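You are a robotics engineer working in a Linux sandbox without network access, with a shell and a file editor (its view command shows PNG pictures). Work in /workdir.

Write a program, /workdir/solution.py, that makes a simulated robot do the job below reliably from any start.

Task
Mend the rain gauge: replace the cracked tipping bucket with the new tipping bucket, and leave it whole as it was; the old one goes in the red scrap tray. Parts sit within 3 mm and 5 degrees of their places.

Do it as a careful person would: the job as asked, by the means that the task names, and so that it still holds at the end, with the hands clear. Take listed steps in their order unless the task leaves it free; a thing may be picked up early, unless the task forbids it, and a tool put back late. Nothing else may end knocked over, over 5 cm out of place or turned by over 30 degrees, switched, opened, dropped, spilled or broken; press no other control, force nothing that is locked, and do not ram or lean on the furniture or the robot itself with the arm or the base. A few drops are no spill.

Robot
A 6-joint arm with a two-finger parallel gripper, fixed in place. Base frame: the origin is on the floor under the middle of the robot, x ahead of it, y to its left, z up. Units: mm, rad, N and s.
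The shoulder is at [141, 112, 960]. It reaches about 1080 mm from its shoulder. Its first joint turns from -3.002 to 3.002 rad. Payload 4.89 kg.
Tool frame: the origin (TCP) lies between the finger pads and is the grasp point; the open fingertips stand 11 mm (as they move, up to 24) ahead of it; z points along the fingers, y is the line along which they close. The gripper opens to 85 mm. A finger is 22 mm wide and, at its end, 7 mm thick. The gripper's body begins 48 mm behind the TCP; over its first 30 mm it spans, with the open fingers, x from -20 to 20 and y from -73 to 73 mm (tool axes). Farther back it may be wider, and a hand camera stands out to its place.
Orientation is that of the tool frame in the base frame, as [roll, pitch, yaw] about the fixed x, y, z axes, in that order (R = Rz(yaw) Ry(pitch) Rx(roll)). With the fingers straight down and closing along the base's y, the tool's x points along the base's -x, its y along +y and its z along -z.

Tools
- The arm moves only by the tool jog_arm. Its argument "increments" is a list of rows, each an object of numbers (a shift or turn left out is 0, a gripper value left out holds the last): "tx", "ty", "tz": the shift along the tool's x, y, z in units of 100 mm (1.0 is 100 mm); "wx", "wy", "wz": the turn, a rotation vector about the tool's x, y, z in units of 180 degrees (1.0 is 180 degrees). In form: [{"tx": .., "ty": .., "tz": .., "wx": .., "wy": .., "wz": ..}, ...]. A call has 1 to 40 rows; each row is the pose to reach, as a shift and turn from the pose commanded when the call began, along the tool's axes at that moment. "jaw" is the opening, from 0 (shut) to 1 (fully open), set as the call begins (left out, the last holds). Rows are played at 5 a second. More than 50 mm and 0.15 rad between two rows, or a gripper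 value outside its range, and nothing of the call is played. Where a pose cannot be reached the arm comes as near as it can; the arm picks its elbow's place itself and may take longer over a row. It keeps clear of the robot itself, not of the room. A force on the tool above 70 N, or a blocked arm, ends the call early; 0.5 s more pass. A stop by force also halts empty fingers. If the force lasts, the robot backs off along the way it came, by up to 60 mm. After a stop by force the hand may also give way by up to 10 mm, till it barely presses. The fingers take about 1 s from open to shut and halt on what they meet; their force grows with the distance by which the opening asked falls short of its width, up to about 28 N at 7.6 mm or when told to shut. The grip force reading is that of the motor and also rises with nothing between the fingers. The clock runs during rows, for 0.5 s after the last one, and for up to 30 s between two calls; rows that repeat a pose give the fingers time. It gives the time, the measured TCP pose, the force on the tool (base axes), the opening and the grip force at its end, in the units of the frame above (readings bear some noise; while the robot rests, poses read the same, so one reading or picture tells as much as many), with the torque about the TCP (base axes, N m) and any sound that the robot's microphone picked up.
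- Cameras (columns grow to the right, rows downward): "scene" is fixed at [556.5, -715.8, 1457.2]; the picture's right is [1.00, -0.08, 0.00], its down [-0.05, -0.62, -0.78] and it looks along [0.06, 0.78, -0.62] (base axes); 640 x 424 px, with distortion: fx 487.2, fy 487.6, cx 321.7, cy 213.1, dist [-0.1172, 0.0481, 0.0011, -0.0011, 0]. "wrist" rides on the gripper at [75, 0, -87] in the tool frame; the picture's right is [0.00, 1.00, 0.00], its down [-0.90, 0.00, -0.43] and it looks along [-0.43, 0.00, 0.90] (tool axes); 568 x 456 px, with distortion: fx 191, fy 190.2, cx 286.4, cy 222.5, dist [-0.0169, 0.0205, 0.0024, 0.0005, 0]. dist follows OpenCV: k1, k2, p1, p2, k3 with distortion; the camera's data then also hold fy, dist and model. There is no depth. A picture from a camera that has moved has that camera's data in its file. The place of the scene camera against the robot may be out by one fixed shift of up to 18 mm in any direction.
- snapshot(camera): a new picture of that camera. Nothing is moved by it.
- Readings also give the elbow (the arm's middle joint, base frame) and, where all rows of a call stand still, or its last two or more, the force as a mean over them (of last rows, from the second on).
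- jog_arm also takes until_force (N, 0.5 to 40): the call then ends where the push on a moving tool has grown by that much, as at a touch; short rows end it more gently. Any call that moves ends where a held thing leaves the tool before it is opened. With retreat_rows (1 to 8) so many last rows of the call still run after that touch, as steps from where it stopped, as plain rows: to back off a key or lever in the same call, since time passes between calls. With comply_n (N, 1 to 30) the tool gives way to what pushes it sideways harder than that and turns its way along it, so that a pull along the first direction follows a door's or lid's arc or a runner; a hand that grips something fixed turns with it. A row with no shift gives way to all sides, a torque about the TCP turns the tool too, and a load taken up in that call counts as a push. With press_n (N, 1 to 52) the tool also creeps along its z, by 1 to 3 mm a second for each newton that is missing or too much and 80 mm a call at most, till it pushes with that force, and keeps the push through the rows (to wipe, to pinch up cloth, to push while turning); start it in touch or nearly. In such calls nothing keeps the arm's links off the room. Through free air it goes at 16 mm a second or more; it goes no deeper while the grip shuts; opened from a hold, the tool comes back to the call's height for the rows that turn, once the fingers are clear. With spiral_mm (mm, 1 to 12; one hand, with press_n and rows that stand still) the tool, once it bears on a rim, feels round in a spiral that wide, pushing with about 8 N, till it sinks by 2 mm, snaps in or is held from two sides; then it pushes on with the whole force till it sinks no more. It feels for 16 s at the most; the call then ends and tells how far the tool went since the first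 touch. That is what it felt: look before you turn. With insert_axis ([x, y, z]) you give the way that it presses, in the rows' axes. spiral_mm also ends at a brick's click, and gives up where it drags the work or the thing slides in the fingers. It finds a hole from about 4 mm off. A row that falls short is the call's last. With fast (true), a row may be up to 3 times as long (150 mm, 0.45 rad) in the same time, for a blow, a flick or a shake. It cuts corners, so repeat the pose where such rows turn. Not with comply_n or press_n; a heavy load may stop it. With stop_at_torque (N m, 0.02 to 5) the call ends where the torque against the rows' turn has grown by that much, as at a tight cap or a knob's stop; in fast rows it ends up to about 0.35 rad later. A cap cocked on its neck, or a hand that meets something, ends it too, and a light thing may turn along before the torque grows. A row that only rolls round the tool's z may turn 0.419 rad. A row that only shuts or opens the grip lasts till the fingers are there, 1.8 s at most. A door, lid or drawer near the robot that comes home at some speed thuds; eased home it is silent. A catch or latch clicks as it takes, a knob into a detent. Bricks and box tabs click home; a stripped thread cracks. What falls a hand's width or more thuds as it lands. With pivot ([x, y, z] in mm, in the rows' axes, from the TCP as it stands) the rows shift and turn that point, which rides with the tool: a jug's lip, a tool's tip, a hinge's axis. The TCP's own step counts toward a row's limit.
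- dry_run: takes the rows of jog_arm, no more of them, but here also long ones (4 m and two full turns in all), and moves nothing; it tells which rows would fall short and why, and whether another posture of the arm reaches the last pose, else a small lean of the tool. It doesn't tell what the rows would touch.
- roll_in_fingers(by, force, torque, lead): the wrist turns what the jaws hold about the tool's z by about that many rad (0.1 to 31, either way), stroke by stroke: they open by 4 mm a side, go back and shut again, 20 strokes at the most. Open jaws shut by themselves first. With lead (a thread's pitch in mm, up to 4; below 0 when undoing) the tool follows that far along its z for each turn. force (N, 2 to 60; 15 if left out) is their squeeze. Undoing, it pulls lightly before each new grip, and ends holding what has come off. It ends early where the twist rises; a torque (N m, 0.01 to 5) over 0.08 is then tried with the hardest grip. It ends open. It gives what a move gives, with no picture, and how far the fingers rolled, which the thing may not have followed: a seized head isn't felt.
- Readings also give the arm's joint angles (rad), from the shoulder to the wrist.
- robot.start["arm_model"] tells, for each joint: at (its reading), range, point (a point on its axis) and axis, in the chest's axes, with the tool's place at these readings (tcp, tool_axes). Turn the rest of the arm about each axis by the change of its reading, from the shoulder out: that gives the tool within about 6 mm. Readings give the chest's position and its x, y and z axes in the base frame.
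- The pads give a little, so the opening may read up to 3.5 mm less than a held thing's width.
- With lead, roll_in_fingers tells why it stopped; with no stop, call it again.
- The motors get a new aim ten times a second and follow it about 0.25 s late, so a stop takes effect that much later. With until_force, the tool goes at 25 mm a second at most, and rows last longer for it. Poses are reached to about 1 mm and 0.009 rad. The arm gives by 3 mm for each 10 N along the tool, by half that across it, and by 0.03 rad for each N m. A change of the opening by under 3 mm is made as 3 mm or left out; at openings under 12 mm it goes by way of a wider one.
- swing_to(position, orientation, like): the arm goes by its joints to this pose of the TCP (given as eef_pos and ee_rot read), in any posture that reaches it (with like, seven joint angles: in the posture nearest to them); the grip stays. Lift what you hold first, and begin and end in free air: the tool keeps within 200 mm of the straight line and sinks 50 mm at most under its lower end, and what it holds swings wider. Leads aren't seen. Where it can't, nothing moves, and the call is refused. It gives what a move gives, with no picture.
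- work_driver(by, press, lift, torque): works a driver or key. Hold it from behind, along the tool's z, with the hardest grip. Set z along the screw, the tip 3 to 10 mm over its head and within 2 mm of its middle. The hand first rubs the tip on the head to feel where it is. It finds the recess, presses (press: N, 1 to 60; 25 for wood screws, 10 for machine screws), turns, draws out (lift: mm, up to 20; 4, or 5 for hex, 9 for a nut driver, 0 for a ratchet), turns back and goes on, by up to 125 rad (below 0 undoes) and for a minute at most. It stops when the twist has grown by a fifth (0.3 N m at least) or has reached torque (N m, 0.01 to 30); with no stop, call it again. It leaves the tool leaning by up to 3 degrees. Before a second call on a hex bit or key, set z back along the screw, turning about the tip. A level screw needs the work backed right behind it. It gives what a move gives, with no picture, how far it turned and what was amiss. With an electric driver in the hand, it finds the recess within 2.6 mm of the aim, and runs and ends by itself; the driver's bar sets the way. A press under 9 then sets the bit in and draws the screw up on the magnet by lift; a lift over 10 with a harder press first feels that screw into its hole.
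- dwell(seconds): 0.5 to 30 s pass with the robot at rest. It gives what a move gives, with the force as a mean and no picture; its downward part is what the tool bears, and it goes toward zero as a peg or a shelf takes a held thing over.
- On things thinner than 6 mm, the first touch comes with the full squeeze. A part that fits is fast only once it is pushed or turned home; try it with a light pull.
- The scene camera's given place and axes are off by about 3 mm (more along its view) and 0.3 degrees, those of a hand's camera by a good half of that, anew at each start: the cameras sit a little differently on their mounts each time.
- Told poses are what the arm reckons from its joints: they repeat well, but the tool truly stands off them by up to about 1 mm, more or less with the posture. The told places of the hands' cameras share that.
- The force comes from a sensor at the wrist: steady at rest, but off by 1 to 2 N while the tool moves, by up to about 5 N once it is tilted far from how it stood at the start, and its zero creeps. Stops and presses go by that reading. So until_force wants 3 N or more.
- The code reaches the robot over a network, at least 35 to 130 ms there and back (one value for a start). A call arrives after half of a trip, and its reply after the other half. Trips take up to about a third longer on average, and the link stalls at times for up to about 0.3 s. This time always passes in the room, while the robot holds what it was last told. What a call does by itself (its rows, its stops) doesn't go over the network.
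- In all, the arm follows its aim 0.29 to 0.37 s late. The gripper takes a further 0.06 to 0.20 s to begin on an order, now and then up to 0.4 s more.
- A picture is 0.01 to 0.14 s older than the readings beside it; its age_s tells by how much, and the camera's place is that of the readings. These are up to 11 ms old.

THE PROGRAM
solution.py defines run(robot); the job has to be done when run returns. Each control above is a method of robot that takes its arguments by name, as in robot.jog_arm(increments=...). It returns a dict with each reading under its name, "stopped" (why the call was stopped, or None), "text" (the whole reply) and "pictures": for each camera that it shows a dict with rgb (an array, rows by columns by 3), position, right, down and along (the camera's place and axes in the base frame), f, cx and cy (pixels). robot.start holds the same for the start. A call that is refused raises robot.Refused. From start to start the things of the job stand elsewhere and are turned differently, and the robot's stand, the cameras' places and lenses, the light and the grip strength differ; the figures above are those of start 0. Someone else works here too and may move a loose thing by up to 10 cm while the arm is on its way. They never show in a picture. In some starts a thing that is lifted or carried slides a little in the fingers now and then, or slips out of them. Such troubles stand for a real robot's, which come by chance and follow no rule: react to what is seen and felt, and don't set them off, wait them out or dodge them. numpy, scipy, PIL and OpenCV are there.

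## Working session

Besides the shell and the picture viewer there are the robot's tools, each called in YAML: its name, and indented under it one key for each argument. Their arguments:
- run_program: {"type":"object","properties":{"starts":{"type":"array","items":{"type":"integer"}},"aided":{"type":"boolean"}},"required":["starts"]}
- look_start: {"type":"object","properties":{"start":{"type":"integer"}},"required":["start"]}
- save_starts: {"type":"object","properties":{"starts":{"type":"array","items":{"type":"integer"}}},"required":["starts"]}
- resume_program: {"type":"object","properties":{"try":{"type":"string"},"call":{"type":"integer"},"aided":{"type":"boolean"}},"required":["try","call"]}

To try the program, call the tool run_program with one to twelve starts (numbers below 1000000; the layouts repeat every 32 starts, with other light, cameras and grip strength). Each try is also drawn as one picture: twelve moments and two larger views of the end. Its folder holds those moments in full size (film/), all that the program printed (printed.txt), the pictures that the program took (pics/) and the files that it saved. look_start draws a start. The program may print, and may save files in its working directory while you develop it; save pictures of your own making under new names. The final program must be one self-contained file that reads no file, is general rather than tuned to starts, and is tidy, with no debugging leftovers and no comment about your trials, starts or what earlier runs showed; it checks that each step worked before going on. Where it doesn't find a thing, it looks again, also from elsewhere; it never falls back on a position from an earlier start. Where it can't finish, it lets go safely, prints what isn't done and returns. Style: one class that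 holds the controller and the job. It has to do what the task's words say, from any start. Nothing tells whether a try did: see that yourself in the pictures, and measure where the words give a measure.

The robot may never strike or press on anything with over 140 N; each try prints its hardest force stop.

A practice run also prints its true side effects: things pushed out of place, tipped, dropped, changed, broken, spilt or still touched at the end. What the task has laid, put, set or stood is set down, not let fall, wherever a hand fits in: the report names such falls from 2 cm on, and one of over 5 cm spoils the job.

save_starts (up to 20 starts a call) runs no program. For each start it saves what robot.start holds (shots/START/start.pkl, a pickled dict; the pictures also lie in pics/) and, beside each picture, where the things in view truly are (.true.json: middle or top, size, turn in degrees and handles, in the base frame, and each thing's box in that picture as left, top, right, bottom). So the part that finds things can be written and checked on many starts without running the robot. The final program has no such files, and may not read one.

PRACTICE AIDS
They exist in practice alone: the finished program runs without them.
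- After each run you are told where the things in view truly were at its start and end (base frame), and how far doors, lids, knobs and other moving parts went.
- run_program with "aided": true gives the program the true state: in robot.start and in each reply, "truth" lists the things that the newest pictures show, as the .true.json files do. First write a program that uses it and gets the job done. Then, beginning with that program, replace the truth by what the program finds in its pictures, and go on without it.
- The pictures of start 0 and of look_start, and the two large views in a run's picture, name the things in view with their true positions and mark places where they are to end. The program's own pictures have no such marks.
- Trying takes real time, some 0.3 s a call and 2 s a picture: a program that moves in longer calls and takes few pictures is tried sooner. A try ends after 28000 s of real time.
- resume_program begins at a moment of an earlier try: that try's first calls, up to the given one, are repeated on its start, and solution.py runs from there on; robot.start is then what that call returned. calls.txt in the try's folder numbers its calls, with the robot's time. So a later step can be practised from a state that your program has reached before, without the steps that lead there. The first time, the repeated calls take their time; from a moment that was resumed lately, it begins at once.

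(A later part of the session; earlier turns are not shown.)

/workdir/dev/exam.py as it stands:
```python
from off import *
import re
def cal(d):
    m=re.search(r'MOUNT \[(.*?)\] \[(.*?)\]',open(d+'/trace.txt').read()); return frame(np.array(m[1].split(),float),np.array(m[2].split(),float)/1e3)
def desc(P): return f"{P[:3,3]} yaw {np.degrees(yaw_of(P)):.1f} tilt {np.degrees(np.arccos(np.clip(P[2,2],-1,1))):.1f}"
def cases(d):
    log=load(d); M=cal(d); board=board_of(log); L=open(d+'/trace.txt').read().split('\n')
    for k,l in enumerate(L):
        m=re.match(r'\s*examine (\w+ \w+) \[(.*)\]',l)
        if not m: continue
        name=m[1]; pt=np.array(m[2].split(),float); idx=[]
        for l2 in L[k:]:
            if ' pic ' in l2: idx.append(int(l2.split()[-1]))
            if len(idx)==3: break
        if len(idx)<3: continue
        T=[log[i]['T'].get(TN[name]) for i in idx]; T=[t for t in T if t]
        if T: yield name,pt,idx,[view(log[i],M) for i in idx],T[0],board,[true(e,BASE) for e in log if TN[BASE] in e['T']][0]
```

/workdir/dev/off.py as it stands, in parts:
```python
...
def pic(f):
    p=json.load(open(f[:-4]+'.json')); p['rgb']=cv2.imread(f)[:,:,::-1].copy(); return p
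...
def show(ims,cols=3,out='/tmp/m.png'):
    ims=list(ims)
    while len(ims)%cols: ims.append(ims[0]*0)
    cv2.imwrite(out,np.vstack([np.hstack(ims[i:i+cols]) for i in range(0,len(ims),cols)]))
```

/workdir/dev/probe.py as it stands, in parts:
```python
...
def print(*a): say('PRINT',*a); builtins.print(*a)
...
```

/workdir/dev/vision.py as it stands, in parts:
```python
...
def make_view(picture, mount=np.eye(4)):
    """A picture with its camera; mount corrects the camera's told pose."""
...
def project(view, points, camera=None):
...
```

View /workdir/runs/034_start315/film.png

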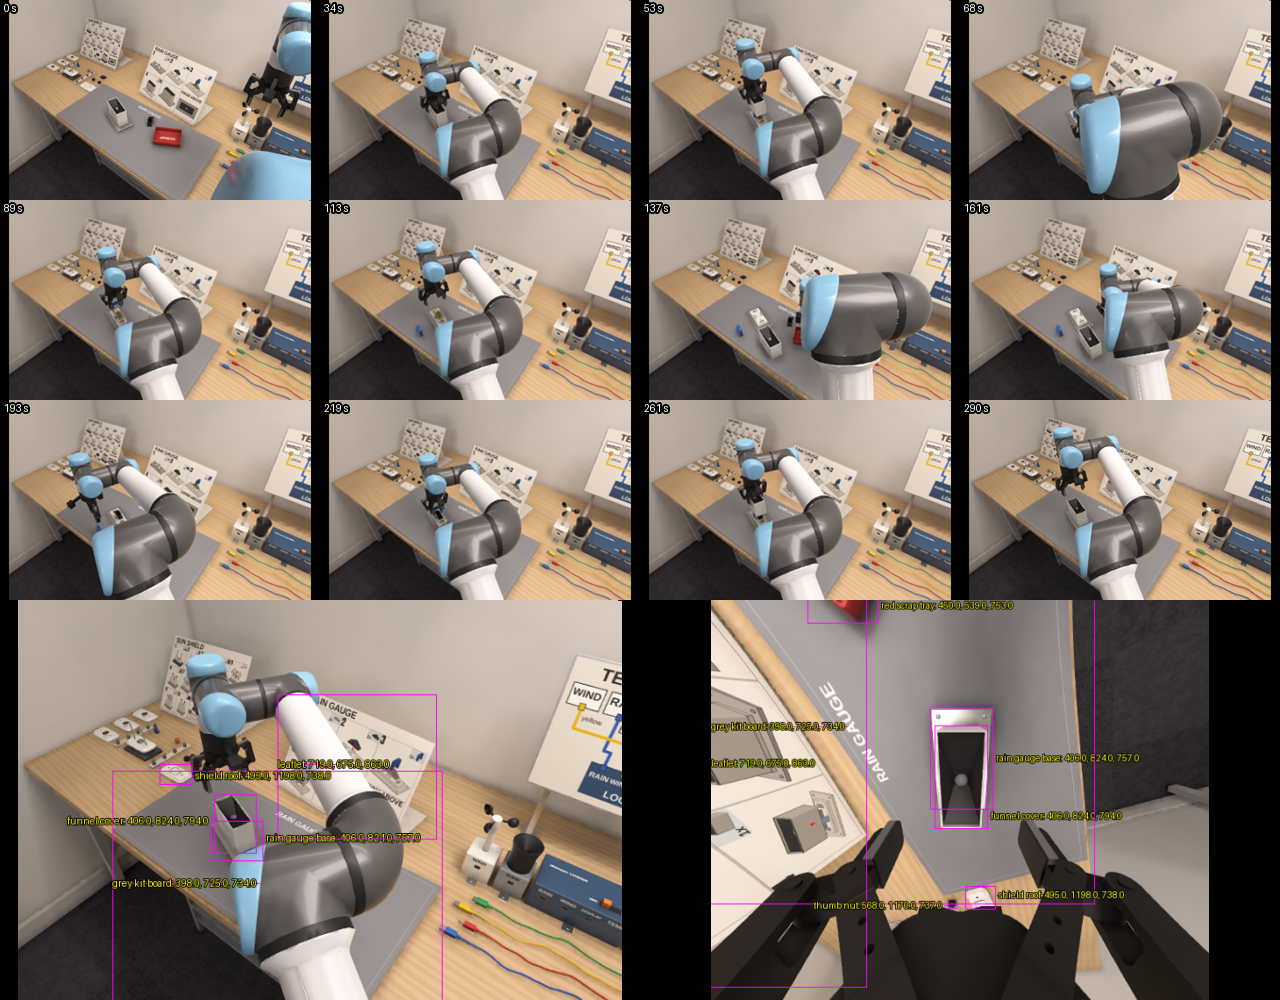

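```bash
cd /workdir && cat > /tmp/tray.py <<'EOF'
from exam import *
ims=[]
for d,xy in (('runs/034_start315',(450,539)),('runs/034_start314',(489,510))):
    good=[]
    for f in sorted(glob.glob(d+'/pics/*wrist.png')):
        v=make_view(pic(f)); c=project(v,np.array([*xy,750.])).astype(int)
        if 70<c[0]<498 and 60<c[1]<330: good.append((f,v,c))
    f,v,c=good[-1]; print(f,len(glob.glob(d+'/pics/*.png')))
    ims.append(cv2.resize(np.uint8(v.rgb[c[1]-60:c[1]+60,c[0]-70:c[0]+70,::-1]),None,fx=3,fy=3,interpolation=cv2.INTER_CUBIC))
show(ims,2)
EOF
PYTHONPATH=$PYTHONPATH:dev python3 /tmp/tray.py
```

```text
runs/034_start315/pics/167_wrist.png 50
runs/034_start314/pics/110_wrist.png 53
```

View /tmp/m.png

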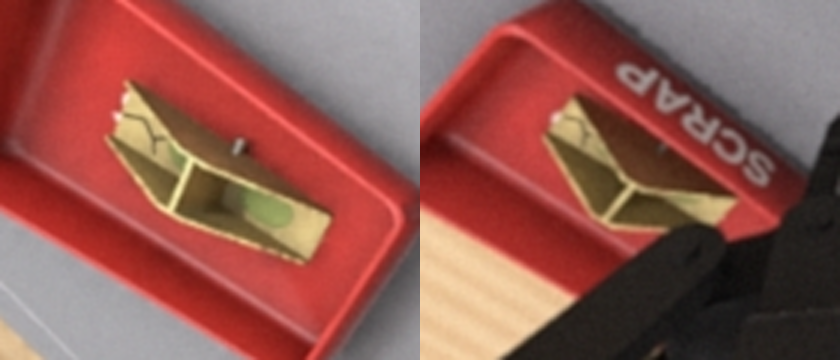

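run_program:
  starts: [322,323,324,325,326,327,328,329,330,331]

```text
start 322: the program ran to its end; ended at 365 s after 194 calls; force stops 0; side effects: none; picture: runs/035_start322/film.png
truly, at the start (base frame, mm): rain gauge base middle [340.0, 693.0, 757.0], turned -145.0 degrees; new tipping bucket middle [318.0, 487.0, 749.0], turned -53.0 degrees; funnel cover middle [340.0, 693.0, 794.0], turned -145.0 degrees; scrap top [497.0, 462.0, 742.0], turned -90.0 degrees
truly, at the end (base frame, mm): rain gauge base middle [341.0, 693.0, 757.0], turned -145.0 degrees; funnel cover middle [341.0, 693.0, 794.0], turned -145.0 degrees; cracked tipping bucket middle [498.0, 462.0, 753.0], turned -90.0 degrees; scrap top [497.0, 462.0, 742.0], turned -90.0 degrees; grey kit board middle [407.0, 721.0, 734.0], turned -90.0 degrees; red scrap tray middle [497.0, 462.0, 753.0], turned -90.0 degrees; leaflet middle [716.0, 721.0, 863.0], turned -89.0 degrees
Trouble: the new bucket is no longer where it was.
The rain gauge is mended.

start 323: the program ran to its end; ended at 379 s after 204 calls; force stops 0; side effects: none; picture: runs/035_start323/film.png
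truly, at the start (base frame, mm): rain gauge base middle [318.0, 834.0, 757.0], turned -87.0 degrees; new tipping bucket middle [343.0, 643.0, 749.0], turned 14.0 degrees; funnel cover middle [318.0, 834.0, 794.0], turned -87.0 degrees; scrap top [473.0, 922.0, 742.0], turned 174.0 degrees; blue plug middle [474.0, 400.0, 736.0], turned 0.0 degrees
truly, at the end (base frame, mm): rain gauge base middle [318.0, 834.0, 757.0], turned -87.0 degrees; funnel cover middle [318.0, 834.0, 794.0], turned -87.0 degrees; cracked tipping bucket middle [482.0, 930.0, 753.0], turned 176.0 degrees; scrap top [473.0, 922.0, 742.0], turned 174.0 degrees; grey kit board middle [398.0, 875.0, 734.0], turned -90.0 degrees; red scrap tray middle [473.0, 922.0, 753.0], turned 174.0 degrees; leaflet middle [698.0, 796.0, 863.0], turned -90.0 degrees
truly, parts that move: logger switch slides from 0 (shut) to 22 (open) mm: 0 at the start, 0 to 0 on the way, 0 at the end
Trouble: the new bucket is no longer where it was.
The rain gauge is mended.

start 324: the program ran to its end; ended at 295 s after 162 calls; force stops 0; side effects: none; picture: runs/035_start324/film.png
truly, at the start (base frame, mm): rain gauge base middle [688.0, -614.0, 757.0], turned 178.0 degrees; new tipping bucket middle [417.0, -500.0, 749.0], turned 162.0 degrees; funnel cover middle [688.0, -614.0, 794.0], turned 178.0 degrees; scrap top [389.0, -594.0, 742.0], turned -180.0 degrees; blue plug middle [200.0, -574.0, 736.0], turned -90.0 degrees; red plug middle [172.0, -613.0, 736.0], turned -90.0 degrees; yellow plug middle [200.0, -652.0, 736.0], turned -90.0 degrees; green plug middle [170.0, -691.0, 735.0], turned -90.0 degrees; red scrap tray middle [389.0, -594.0, 753.0], turned -180.0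 degrees
truly, at the end (base frame, mm): rain gauge base middle [688.0, -615.0, 757.0], turned 178.0 degrees; funnel cover middle [688.0, -615.0, 794.0], turned 178.0 degrees; cracked tipping bucket middle [390.0, -594.0, 753.0], turned 180.0 degrees; scrap top [389.0, -594.0, 742.0], turned -180.0 degrees; grey kit board middle [649.0, -503.0, 734.0], turned -180.0 degrees; leaflet middle [611.0, -805.0, 863.0], turned 177.0 degrees; red scrap tray middle [389.0, -594.0, 753.0], turned -180.0 degrees
The rain gauge is mended.

start 325: the program ran to its end; ended at 298 s after 166 calls; force stops 0; side effects: none; picture: runs/035_start325/film.png
truly, at the start (base frame, mm): rain gauge base middle [378.0, 668.0, 757.0], turned -94.0 degrees; new tipping bucket middle [377.0, 476.0, 749.0], turned -94.0 degrees; funnel cover middle [378.0, 668.0, 794.0], turned -94.0 degrees; scrap top [488.0, 465.0, 742.0], turned -90.0 degrees; yellow plug middle [552.0, 250.0, 736.0], turned 0.0 degrees; red plug middle [513.0, 222.0, 736.0], turned 0.0 degrees; blue plug middle [474.0, 250.0, 736.0], turned 0.0 degrees; green plug middle [591.0, 220.0, 735.0], turned 0.0 degrees; red scrap tray middle [488.0, 465.0, 753.0], turned -90.0 degrees; logger switch middle [677.0, -10.0, 815.0], slid to 0.0 (shut 0.0, open 22.0)
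truly, at the end (base frame, mm): rain gauge base middle [378.0, 668.0, 757.0], turned -94.0 degrees; funnel cover middle [378.0, 668.0, 794.0], turned -94.0 degrees; cracked tipping bucket middle [488.0, 465.0, 753.0], turned -90.0 degrees; scrap top [488.0, 465.0, 742.0], turned -90.0 degrees; grey kit board middle [398.0, 725.0, 734.0], turned -90.0 degrees; red scrap tray middle [488.0, 465.0, 753.0], turned -90.0 degrees; leaflet middle [706.0, 682.0, 863.0], turned -87.0 degrees
truly, parts that move: logger switch slides from 0 (shut) to 22 (open) mm: 0 at the start, 0 to 0 on the way, 0 at the end
The rain gauge is mended.

start 326: the program ran to its end; ended at 302 s after 171 calls; force stops 0; side effects: none; picture: runs/035_start326/film.png
truly, at the start (base frame, mm): rain gauge base middle [817.0, -400.0, 757.0], turned 132.0 degrees; new tipping bucket middle [673.0, -437.0, 749.0], turned -109.0 degrees; funnel cover middle [817.0, -400.0, 794.0], turned 132.0 degrees; scrap top [615.0, -538.0, 742.0], turned 180.0 degrees
truly, at the end (base frame, mm): rain gauge base middle [817.0, -400.0, 757.0], turned 132.0 degrees; funnel cover middle [817.0, -400.0, 794.0], turned 132.0 degrees; cracked tipping bucket middle [615.0, -538.0, 753.0], turned -180.0 degrees; scrap top [615.0, -538.0, 742.0], turned -180.0 degrees; grey kit board middle [875.0, -448.0, 734.0], turned 180.0 degrees; red scrap tray middle [615.0, -538.0, 753.0], turned -180.0 degrees; leaflet middle [843.0, -765.0, 863.0], turned 178.0 degrees
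The rain gauge is mended.

start 327: the program ran to its end; ended at 313 s after 169 calls; force stops 0; side effects: none; picture: runs/035_start327/film.png
truly, at the start (base frame, mm): rain gauge base middle [355.0, 789.0, 757.0], turned -79.0 degrees; new tipping bucket middle [320.0, 568.0, 749.0], turned -9.0 degrees; funnel cover middle [355.0, 789.0, 794.0], turned -79.0 degrees; scrap top [486.0, 554.0, 742.0], turned -91.0 degrees; red plug middle [513.0, 322.0, 736.0], turned 0.0 degrees; blue plug middle [474.0, 350.0, 736.0], turned 0.0 degrees; logger switch middle [677.0, 90.0, 815.0], slid to 0.0 (shut 0.0, open 22.0); yellow plug middle [552.0, 350.0, 736.0], turned 0.0 degrees; green plug middle [591.0, 320.0, 735.0], turned 0.0 degrees
truly, at the end (base frame, mm): rain gauge base middle [355.0, 789.0, 757.0], turned -79.0 degrees; funnel cover middle [355.0, 789.0, 794.0], turned -79.0 degrees; cracked tipping bucket middle [486.0, 554.0, 753.0], turned -90.0 degrees; scrap top [486.0, 554.0, 742.0], turned -91.0 degrees; grey kit board middle [400.0, 816.0, 734.0], turned -91.0 degrees; red scrap tray middle [486.0, 554.0, 753.0], turned -91.0 degrees; leaflet middle [713.0, 806.0, 863.0], turned -89.0 degrees
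truly, parts that move: logger switch slides from 0 (shut) to 22 (open) mm: 0 at the start, 0 to 0 on the way, 0 at the end
The rain gauge is mended.

start 328: the program ran to its end; ended at 347 s after 195 calls; force stops 0; side effects: none; picture: runs/035_start328/film.png
truly, at the start (base frame, mm): rain gauge base middle [764.0, -440.0, 757.0], turned 165.0 degrees; new tipping bucket middle [458.0, -364.0, 749.0], turned -136.0 degrees; funnel cover middle [764.0, -440.0, 794.0], turned 165.0 degrees; scrap top [572.0, -548.0, 742.0], turned -92.0 degrees
truly, at the end (base frame, mm): rain gauge base middle [764.0, -440.0, 757.0], turned 165.0 degrees; funnel cover middle [764.0, -440.0, 794.0], turned 165.0 degrees; cracked tipping bucket middle [572.0, -550.0, 753.0], turned 90.0 degrees; scrap top [572.0, -548.0, 742.0], turned -92.0 degrees; grey kit board middle [708.0, -501.0, 734.0], turned 179.0 degrees; red scrap tray middle [572.0, -548.0, 753.0], turned -92.0 degrees; leaflet middle [652.0, -813.0, 863.0], turned 177.0 degrees
The rain gauge is mended.

start 329: the program ran to its end; ended at 326 s after 193 calls; force stops 0; side effects: none; picture: runs/035_start329/film.png
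truly, at the start (base frame, mm): rain gauge base middle [488.0, 624.0, 757.0], turned -85.0 degrees; new tipping bucket middle [298.0, 441.0, 749.0], turned 83.0 degrees; funnel cover middle [488.0, 624.0, 794.0], turned -85.0 degrees; scrap top [488.0, 415.0, 742.0], turned -90.0 degrees
truly, at the end (base frame, mm): rain gauge base middle [488.0, 624.0, 757.0], turned -85.0 degrees; funnel cover middle [488.0, 624.0, 794.0], turned -85.0 degrees; cracked tipping bucket middle [488.0, 416.0, 753.0], turned -90.0 degrees; scrap top [488.0, 415.0, 742.0], turned -90.0 degrees; grey kit board middle [398.0, 675.0, 734.0], turned -90.0 degrees; leaflet middle [708.0, 620.0, 863.0], turned -92.0 degrees; red scrap tray middle [488.0, 415.0, 753.0], turned -90.0 degrees
Trouble: the funnel cover slipped out of the fingers.
The rain gauge is mended.

start 330: the program ran to its end; ended at 441 s after 220 calls; force stops 0; side effects: none; picture: runs/035_start330/film.png
truly, at the start (base frame, mm): rain gauge base middle [823.0, -430.0, 757.0], turned -140.0 degrees; new tipping bucket middle [667.0, -404.0, 749.0], turned 95.0 degrees; funnel cover middle [823.0, -430.0, 794.0], turned -140.0 degrees; scrap top [615.0, -588.0, 742.0], turned 180.0 degrees; blue plug middle [400.0, -574.0, 736.0], turned -90.0 degrees; red plug middle [372.0, -613.0, 736.0], turned -90.0 degrees
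truly, at the end (base frame, mm): rain gauge base middle [823.0, -430.0, 757.0], turned -140.0 degrees; funnel cover middle [823.0, -430.0, 794.0], turned -140.0 degrees; grey kit board middle [875.0, -498.0, 734.0], turned -180.0 degrees; red scrap tray middle [615.0, -588.0, 753.0], turned -180.0 degrees; leaflet middle [800.0, -823.0, 863.0], turned -180.0 degrees
Trouble: the new bucket is no longer where it was.
The rain gauge is mended.

start 331: the program ran to its end; ended at 280 s after 166 calls; force stops 0; side effects: none; picture: runs/035_start331/film.png
truly, at the start (base frame, mm): rain gauge base middle [776.0, -411.0, 757.0], turned 159.0 degrees; new tipping bucket middle [567.0, -399.0, 749.0], turned -60.0 degrees; funnel cover middle [776.0, -411.0, 794.0], turned 159.0 degrees; scrap top [556.0, -535.0, 742.0], turned -180.0 degrees
truly, at the end (base frame, mm): rain gauge base middle [776.0, -411.0, 757.0], turned 159.0 degrees; funnel cover middle [776.0, -411.0, 794.0], turned 158.0 degrees; cracked tipping bucket middle [557.0, -536.0, 753.0], turned 180.0 degrees; scrap top [556.0, -535.0, 742.0], turned -180.0 degrees; grey kit board middle [816.0, -444.0, 734.0], turned -180.0 degrees; red scrap tray middle [556.0, -535.0, 753.0], turned -180.0 degrees; leaflet middle [873.0, -747.0, 863.0], turned -179.0 degrees
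The rain gauge is mended.
```

```bash
cd /workdir && cmp solution.py dev/solution_v8_final.py && echo same && ls && ls dev | head -80 && cat dev/sideview.py && cat /tmp/tray.py
```

```text
same
__pycache__
dev
pics
runs
shots
solution.py
start0
aided_body.py
audit.py
build.sh
coarse.py
crowd.py
data.py
drop.py
e1.py
e2.py
e3.py
e4.py
e5.py
exam.py
fit.py
holdtest.py
job.py
job_v1.py
job_v2.py
job_v3.py
job_v4.py
job_v5.py
job_v7.py
lib.py
mkresume.py
mont.py
off.py
old_solution.py
pf.sh
probe.py
rel.py
sideview.py
solution_v6_final.py
solution_v8_final.py
sum.py
tips.py
tr.py
vision.py
vision_v1.py
vision_v2.py
vision_v3.py
vision_v4.py
vision_v5.py
vision_v7.py
x_fall.py
x_push.py
x_push2.py
x_tip.py
"""For unaided tries: the last side view of bucket and clip, with its measured tilt and offsets."""
from exam import *
import sys
ims=[]
for d in sorted(g for a in sys.argv[1:] for g in glob.glob('runs/'+a+'*')):
    fs=[f for f in sorted(glob.glob(d+'/pics/*wrist.png'))]
    vs=[make_view(pic(f)) for f in fs]
    top=vs[-1]; P,_=scan(top,COVER,754.4,top.camera[:2,3],130,np.radians(np.arange(0,180,3)))
    fit=fit_shape([top],MOUTH,DARK,P,(3,3,0,0,0,.1)); base=raised(fit.pose,-16.4)
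    side=[v for v in vs if abs(abs((c:=(inv(base)@v.camera)[:3,3])[0])-35)<22 and abs(abs(c[1])-110)<45 and c[2]>190 and c[2]<240 and abs(v.camera[:3,0]@base[:3,1])>.9]
    v=side[-1]; clip=max((fit_shape([v],BRIDGE,BLUE,raised(base,22)@frame((x,y,0)),(3,3,0,0,0,.03)) for x in(-3,0,3) for y in (-3,0,3)),key=lambda f:f.support)
    base=raised(clip.pose,-22); raw=v.rgb.copy()
    v.hidden|=paint(v,BRIDGE,clip.pose,2); slits=paint(v,SLITS,base,2); v.rgb[slits]=cv2.morphologyEx(v.rgb,cv2.MORPH_CLOSE,np.ones((7,7)))[slits]
    hub=raised(base,38); b=max((fit_shape([v],[s-(0,0,8) for s in BUCKET],DARK,hub@frame(turn=(0,a,0)),(1,1,1,.01,.1,.02)) for a in (0,.15,-.15)),key=lambda f:f.support)
    r=inv(hub)@b.pose; tilt=np.degrees(turn_of(r)[1])
    print(d[5:],'side views',len(side),f'clip {clip.support:.2f} bucket {b.support:.2f} tilt {tilt:.1f} offset from clip',r[:3,3],f'cover {fit.support:.2f}')
    c=project(v,hub[:3,3]).astype(int); im=np.uint8(raw[c[1]-60:c[1]+60,c[0]-45:c[0]+45,::-1]); im=cv2.resize(np.rot90(im,1 if (inv(v.camera)@hub)[0,3]>0 else 3),None,fx=2.6,fy=2.6,interpolation=cv2.INTER_CUBIC)
    cv2.putText(im,f'{d[-3:]} {tilt:.1f}',(4,18),0,.6,(0,0,255),2); ims.append(im)
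show(ims,4)
from exam import *
ims=[]
for d,xy in (('runs/034_start315',(450,539)),('runs/034_start314',(489,510))):
    good=[]
    for f in sorted(glob.glob(d+'/pics/*wrist.png')):
        v=make_view(pic(f)); c=project(v,np.array([*xy,750.])).astype(int)
        if 70<c[0]<498 and 60<c[1]<330: good.append((f,v,c))
    f,v,c=good[-1]; print(f,len(glob.glob(d+'/pics/*.png')))
    ims.append(cv2.resize(np.uint8(v.rgb[c[1]-60:c[1]+60,c[0]-70:c[0]+70,::-1]),None,fx=3,fy=3,interpolation=cv2.INTER_CUBIC))
show(ims,2)
```

```bash
cd /workdir && PYTHONPATH=$PYTHONPATH:dev python3 dev/sideview.py 035
```

```text
035_start322 side views 2 clip 0.87 bucket 0.99 tilt 0.1 offset from clip [ 0.04  0.33 -0.28] cover 0.98
035_start323 side views 1 clip 0.69 bucket 0.85 tilt 1.1 offset from clip [ 0.73 -0.61  0.05] cover 0.78
035_start324 side views 1 clip 0.92 bucket 0.93 tilt -0.6 offset from clip [ 0.8  -0.08  0.08] cover 0.93
035_start325 side views 6 clip 0.89 bucket 0.87 tilt -0.2 offset from clip [ 0.01 -0.05  0.02] cover 1.00
035_start326 side views 1 clip 0.91 bucket 0.91 tilt -0.8 offset from clip [ 0.48 -0.23  0.01] cover 0.99
035_start327 side views 1 clip 0.86 bucket 0.90 tilt 1.6 offset from clip [ 0.31  0.   -0.05] cover 0.86
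035_start328 side views 2 clip 0.82 bucket 0.97 tilt -2.0 offset from clip [-0.59 -0.64  0.2 ] cover 0.85
035_start329 side views 1 clip 0.89 bucket 0.91 tilt 1.4 offset from clip [-0.03 -0.13 -0.06] cover 1.00
035_start330 side views 2 clip 0.80 bucket 0.97 tilt 1.2 offset from clip [-0.25 -0.24 -0.03] cover 1.00
035_start331 side views 1 clip 0.90 bucket 0.96 tilt 0.8 offset from clip [ 0.08  0.17 -0.04] cover 0.84
```

View /tmp/m.png

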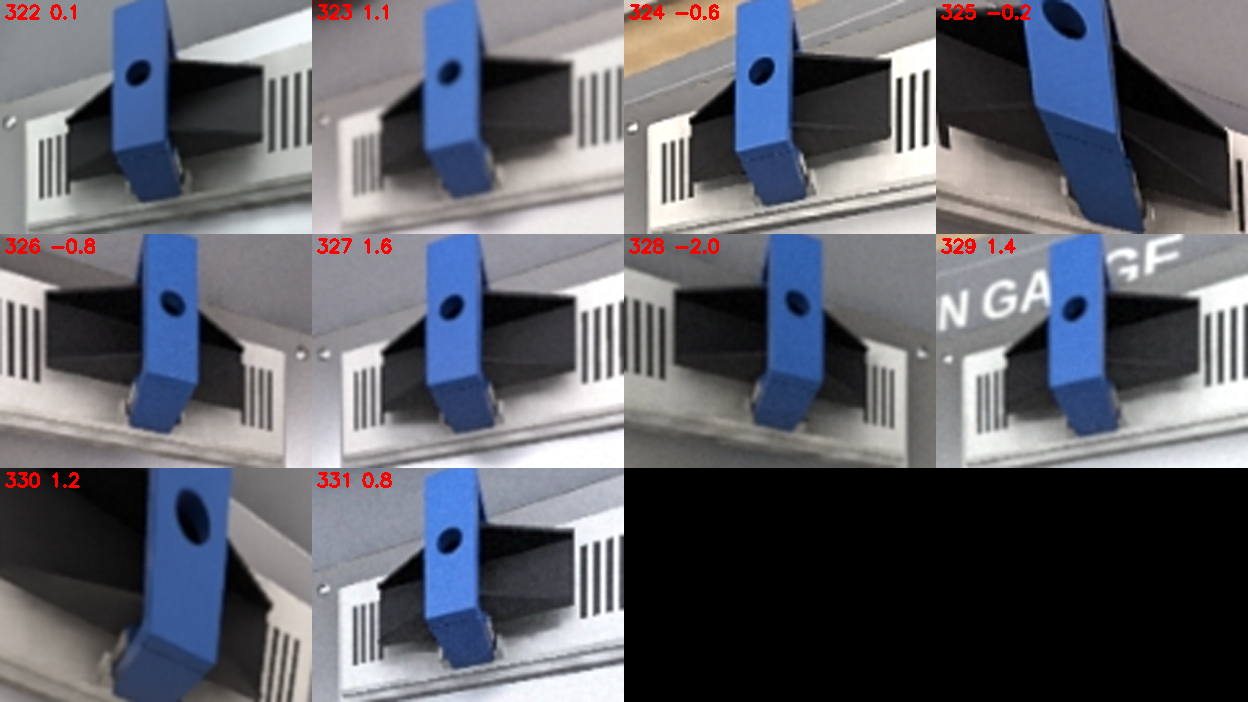

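```bash
cd /workdir && ls runs | tail -40 && ls runs/035_start330 && cat runs/035_start330/printed.txt
```

```text
031_start249
031_start250
031_start251
031_start252
031_start253
031_start254
032_start244
032_start245
033_start300
033_start301
033_start302
033_start303
033_start304
033_start305
033_start306
033_start307
033_start308
033_start309
033_start310
033_start311
034_start312
034_start313
034_start314
034_start315
034_start316
034_start317
034_start318
034_start319
034_start320
034_start321
035_start322
035_start323
035_start324
035_start325
035_start326
035_start327
035_start328
035_start329
035_start330
035_start331
calls.txt
film
film.png
pics
printed.txt
solution.py
Trouble: the new bucket is no longer where it was.
The rain gauge is mended.
```

View /workdir/runs/035_start330/film.png

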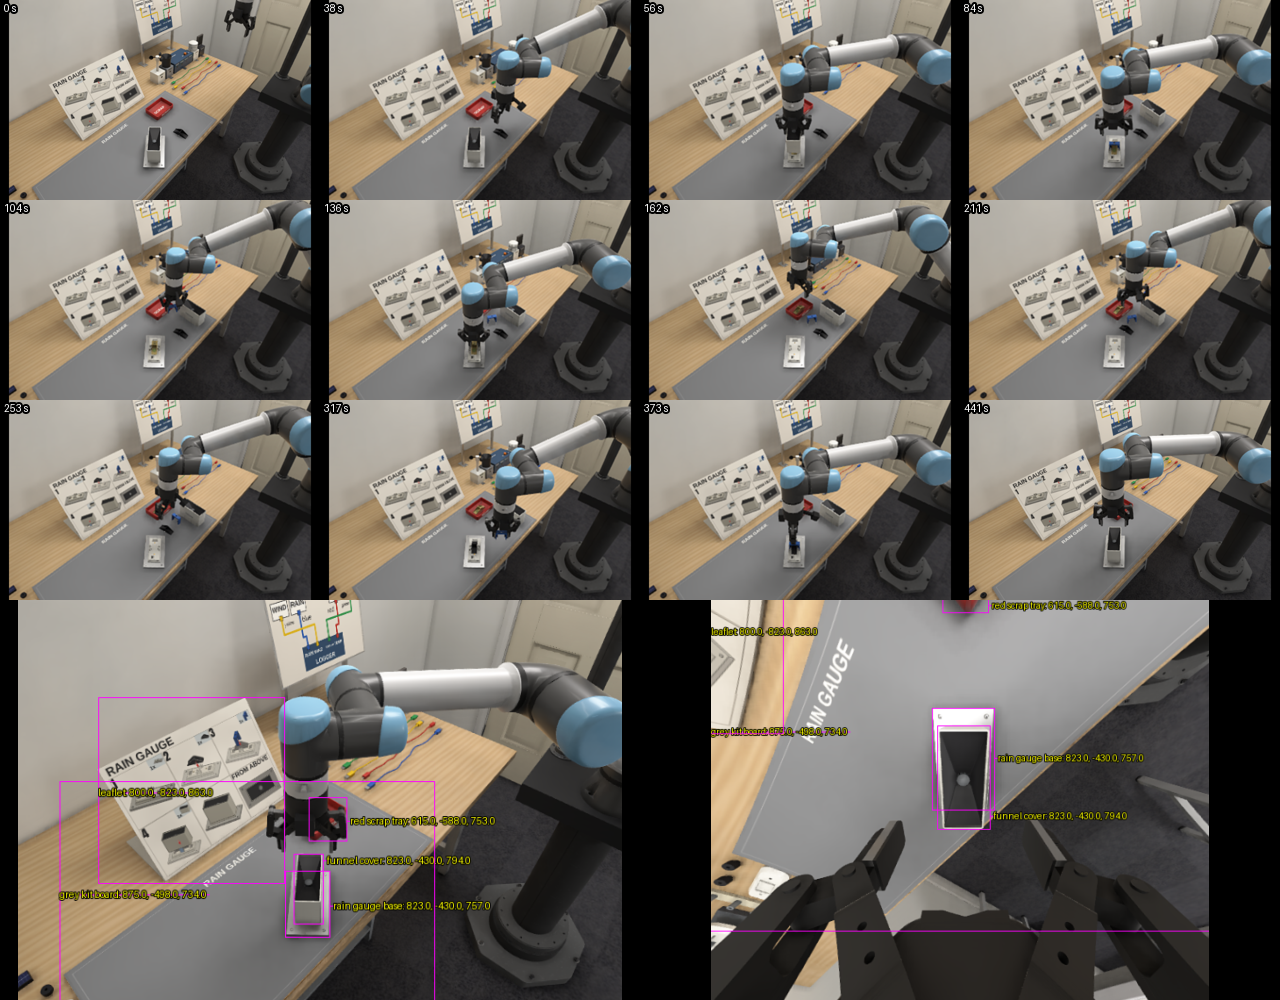

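```bash
cd /workdir && cmp solution.py dev/solution_v8_final.py && echo same && for d in runs/033_* runs/034_* runs/035_*; do cmp -s $d/solution.py solution.py || echo "DIFF $d"; echo "$(basename $d): $(tr '\n' '|' < $d/printed.txt)"; done; python3 -m py_compile solution.py && wc -l solution.py && grep -nE "open\(|imread|np\.load|pickle|truth|^class |^def run" solution.py
```

```text
same
033_start300: The rain gauge is mended.|
033_start301: Trouble: the new bucket slipped out of the fingers.|The rain gauge is mended.|
033_start302: The rain gauge is mended.|
033_start303: The rain gauge is mended.|
033_start304: Trouble: the new bucket is no longer where it was.|The rain gauge is mended.|
033_start305: Trouble: the new bucket is no longer where it was.|The rain gauge is mended.|
033_start306: The rain gauge is mended.|
033_start307: The rain gauge is mended.|
033_start308: The rain gauge is mended.|
033_start309: Trouble: the funnel cover slipped out of the fingers.|The rain gauge is mended.|
033_start310: Trouble: the cracked bucket slipped out of the fingers.|The rain gauge is mended.|
033_start311: The rain gauge is mended.|
034_start312: The rain gauge is mended.|
034_start313: The rain gauge is mended.|
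034_start314: Trouble: the cracked bucket slipped out of the fingers.|The rain gauge is mended.|
034_start315: The rain gauge is mended.|
034_start316: The rain gauge is mended.|
034_start317: The rain gauge is mended.|
034_start318: The rain gauge is mended.|
034_start319: The rain gauge is mended.|
034_start320: Trouble: the new bucket is no longer where it was.|The rain gauge is mended.|
034_start321: The rain gauge is mended.|
035_start322: Trouble: the new bucket is no longer where it was.|The rain gauge is mended.|
035_start323: Trouble: the new bucket is no longer where it was.|The rain gauge is mended.|
035_start324: The rain gauge is mended.|
035_start325: The rain gauge is mended.|
035_start326: The rain gauge is mended.|
035_start327: The rain gauge is mended.|
035_start328: The rain gauge is mended.|
035_start329: Trouble: the funnel cover slipped out of the fingers.|The rain gauge is mended.|
035_start330: Trouble: the new bucket is no longer where it was.|The rain gauge is mended.|
035_start331: The rain gauge is mended.|
1206 solution.py
513:class GaugeMender:
1205:def run(robot):
```

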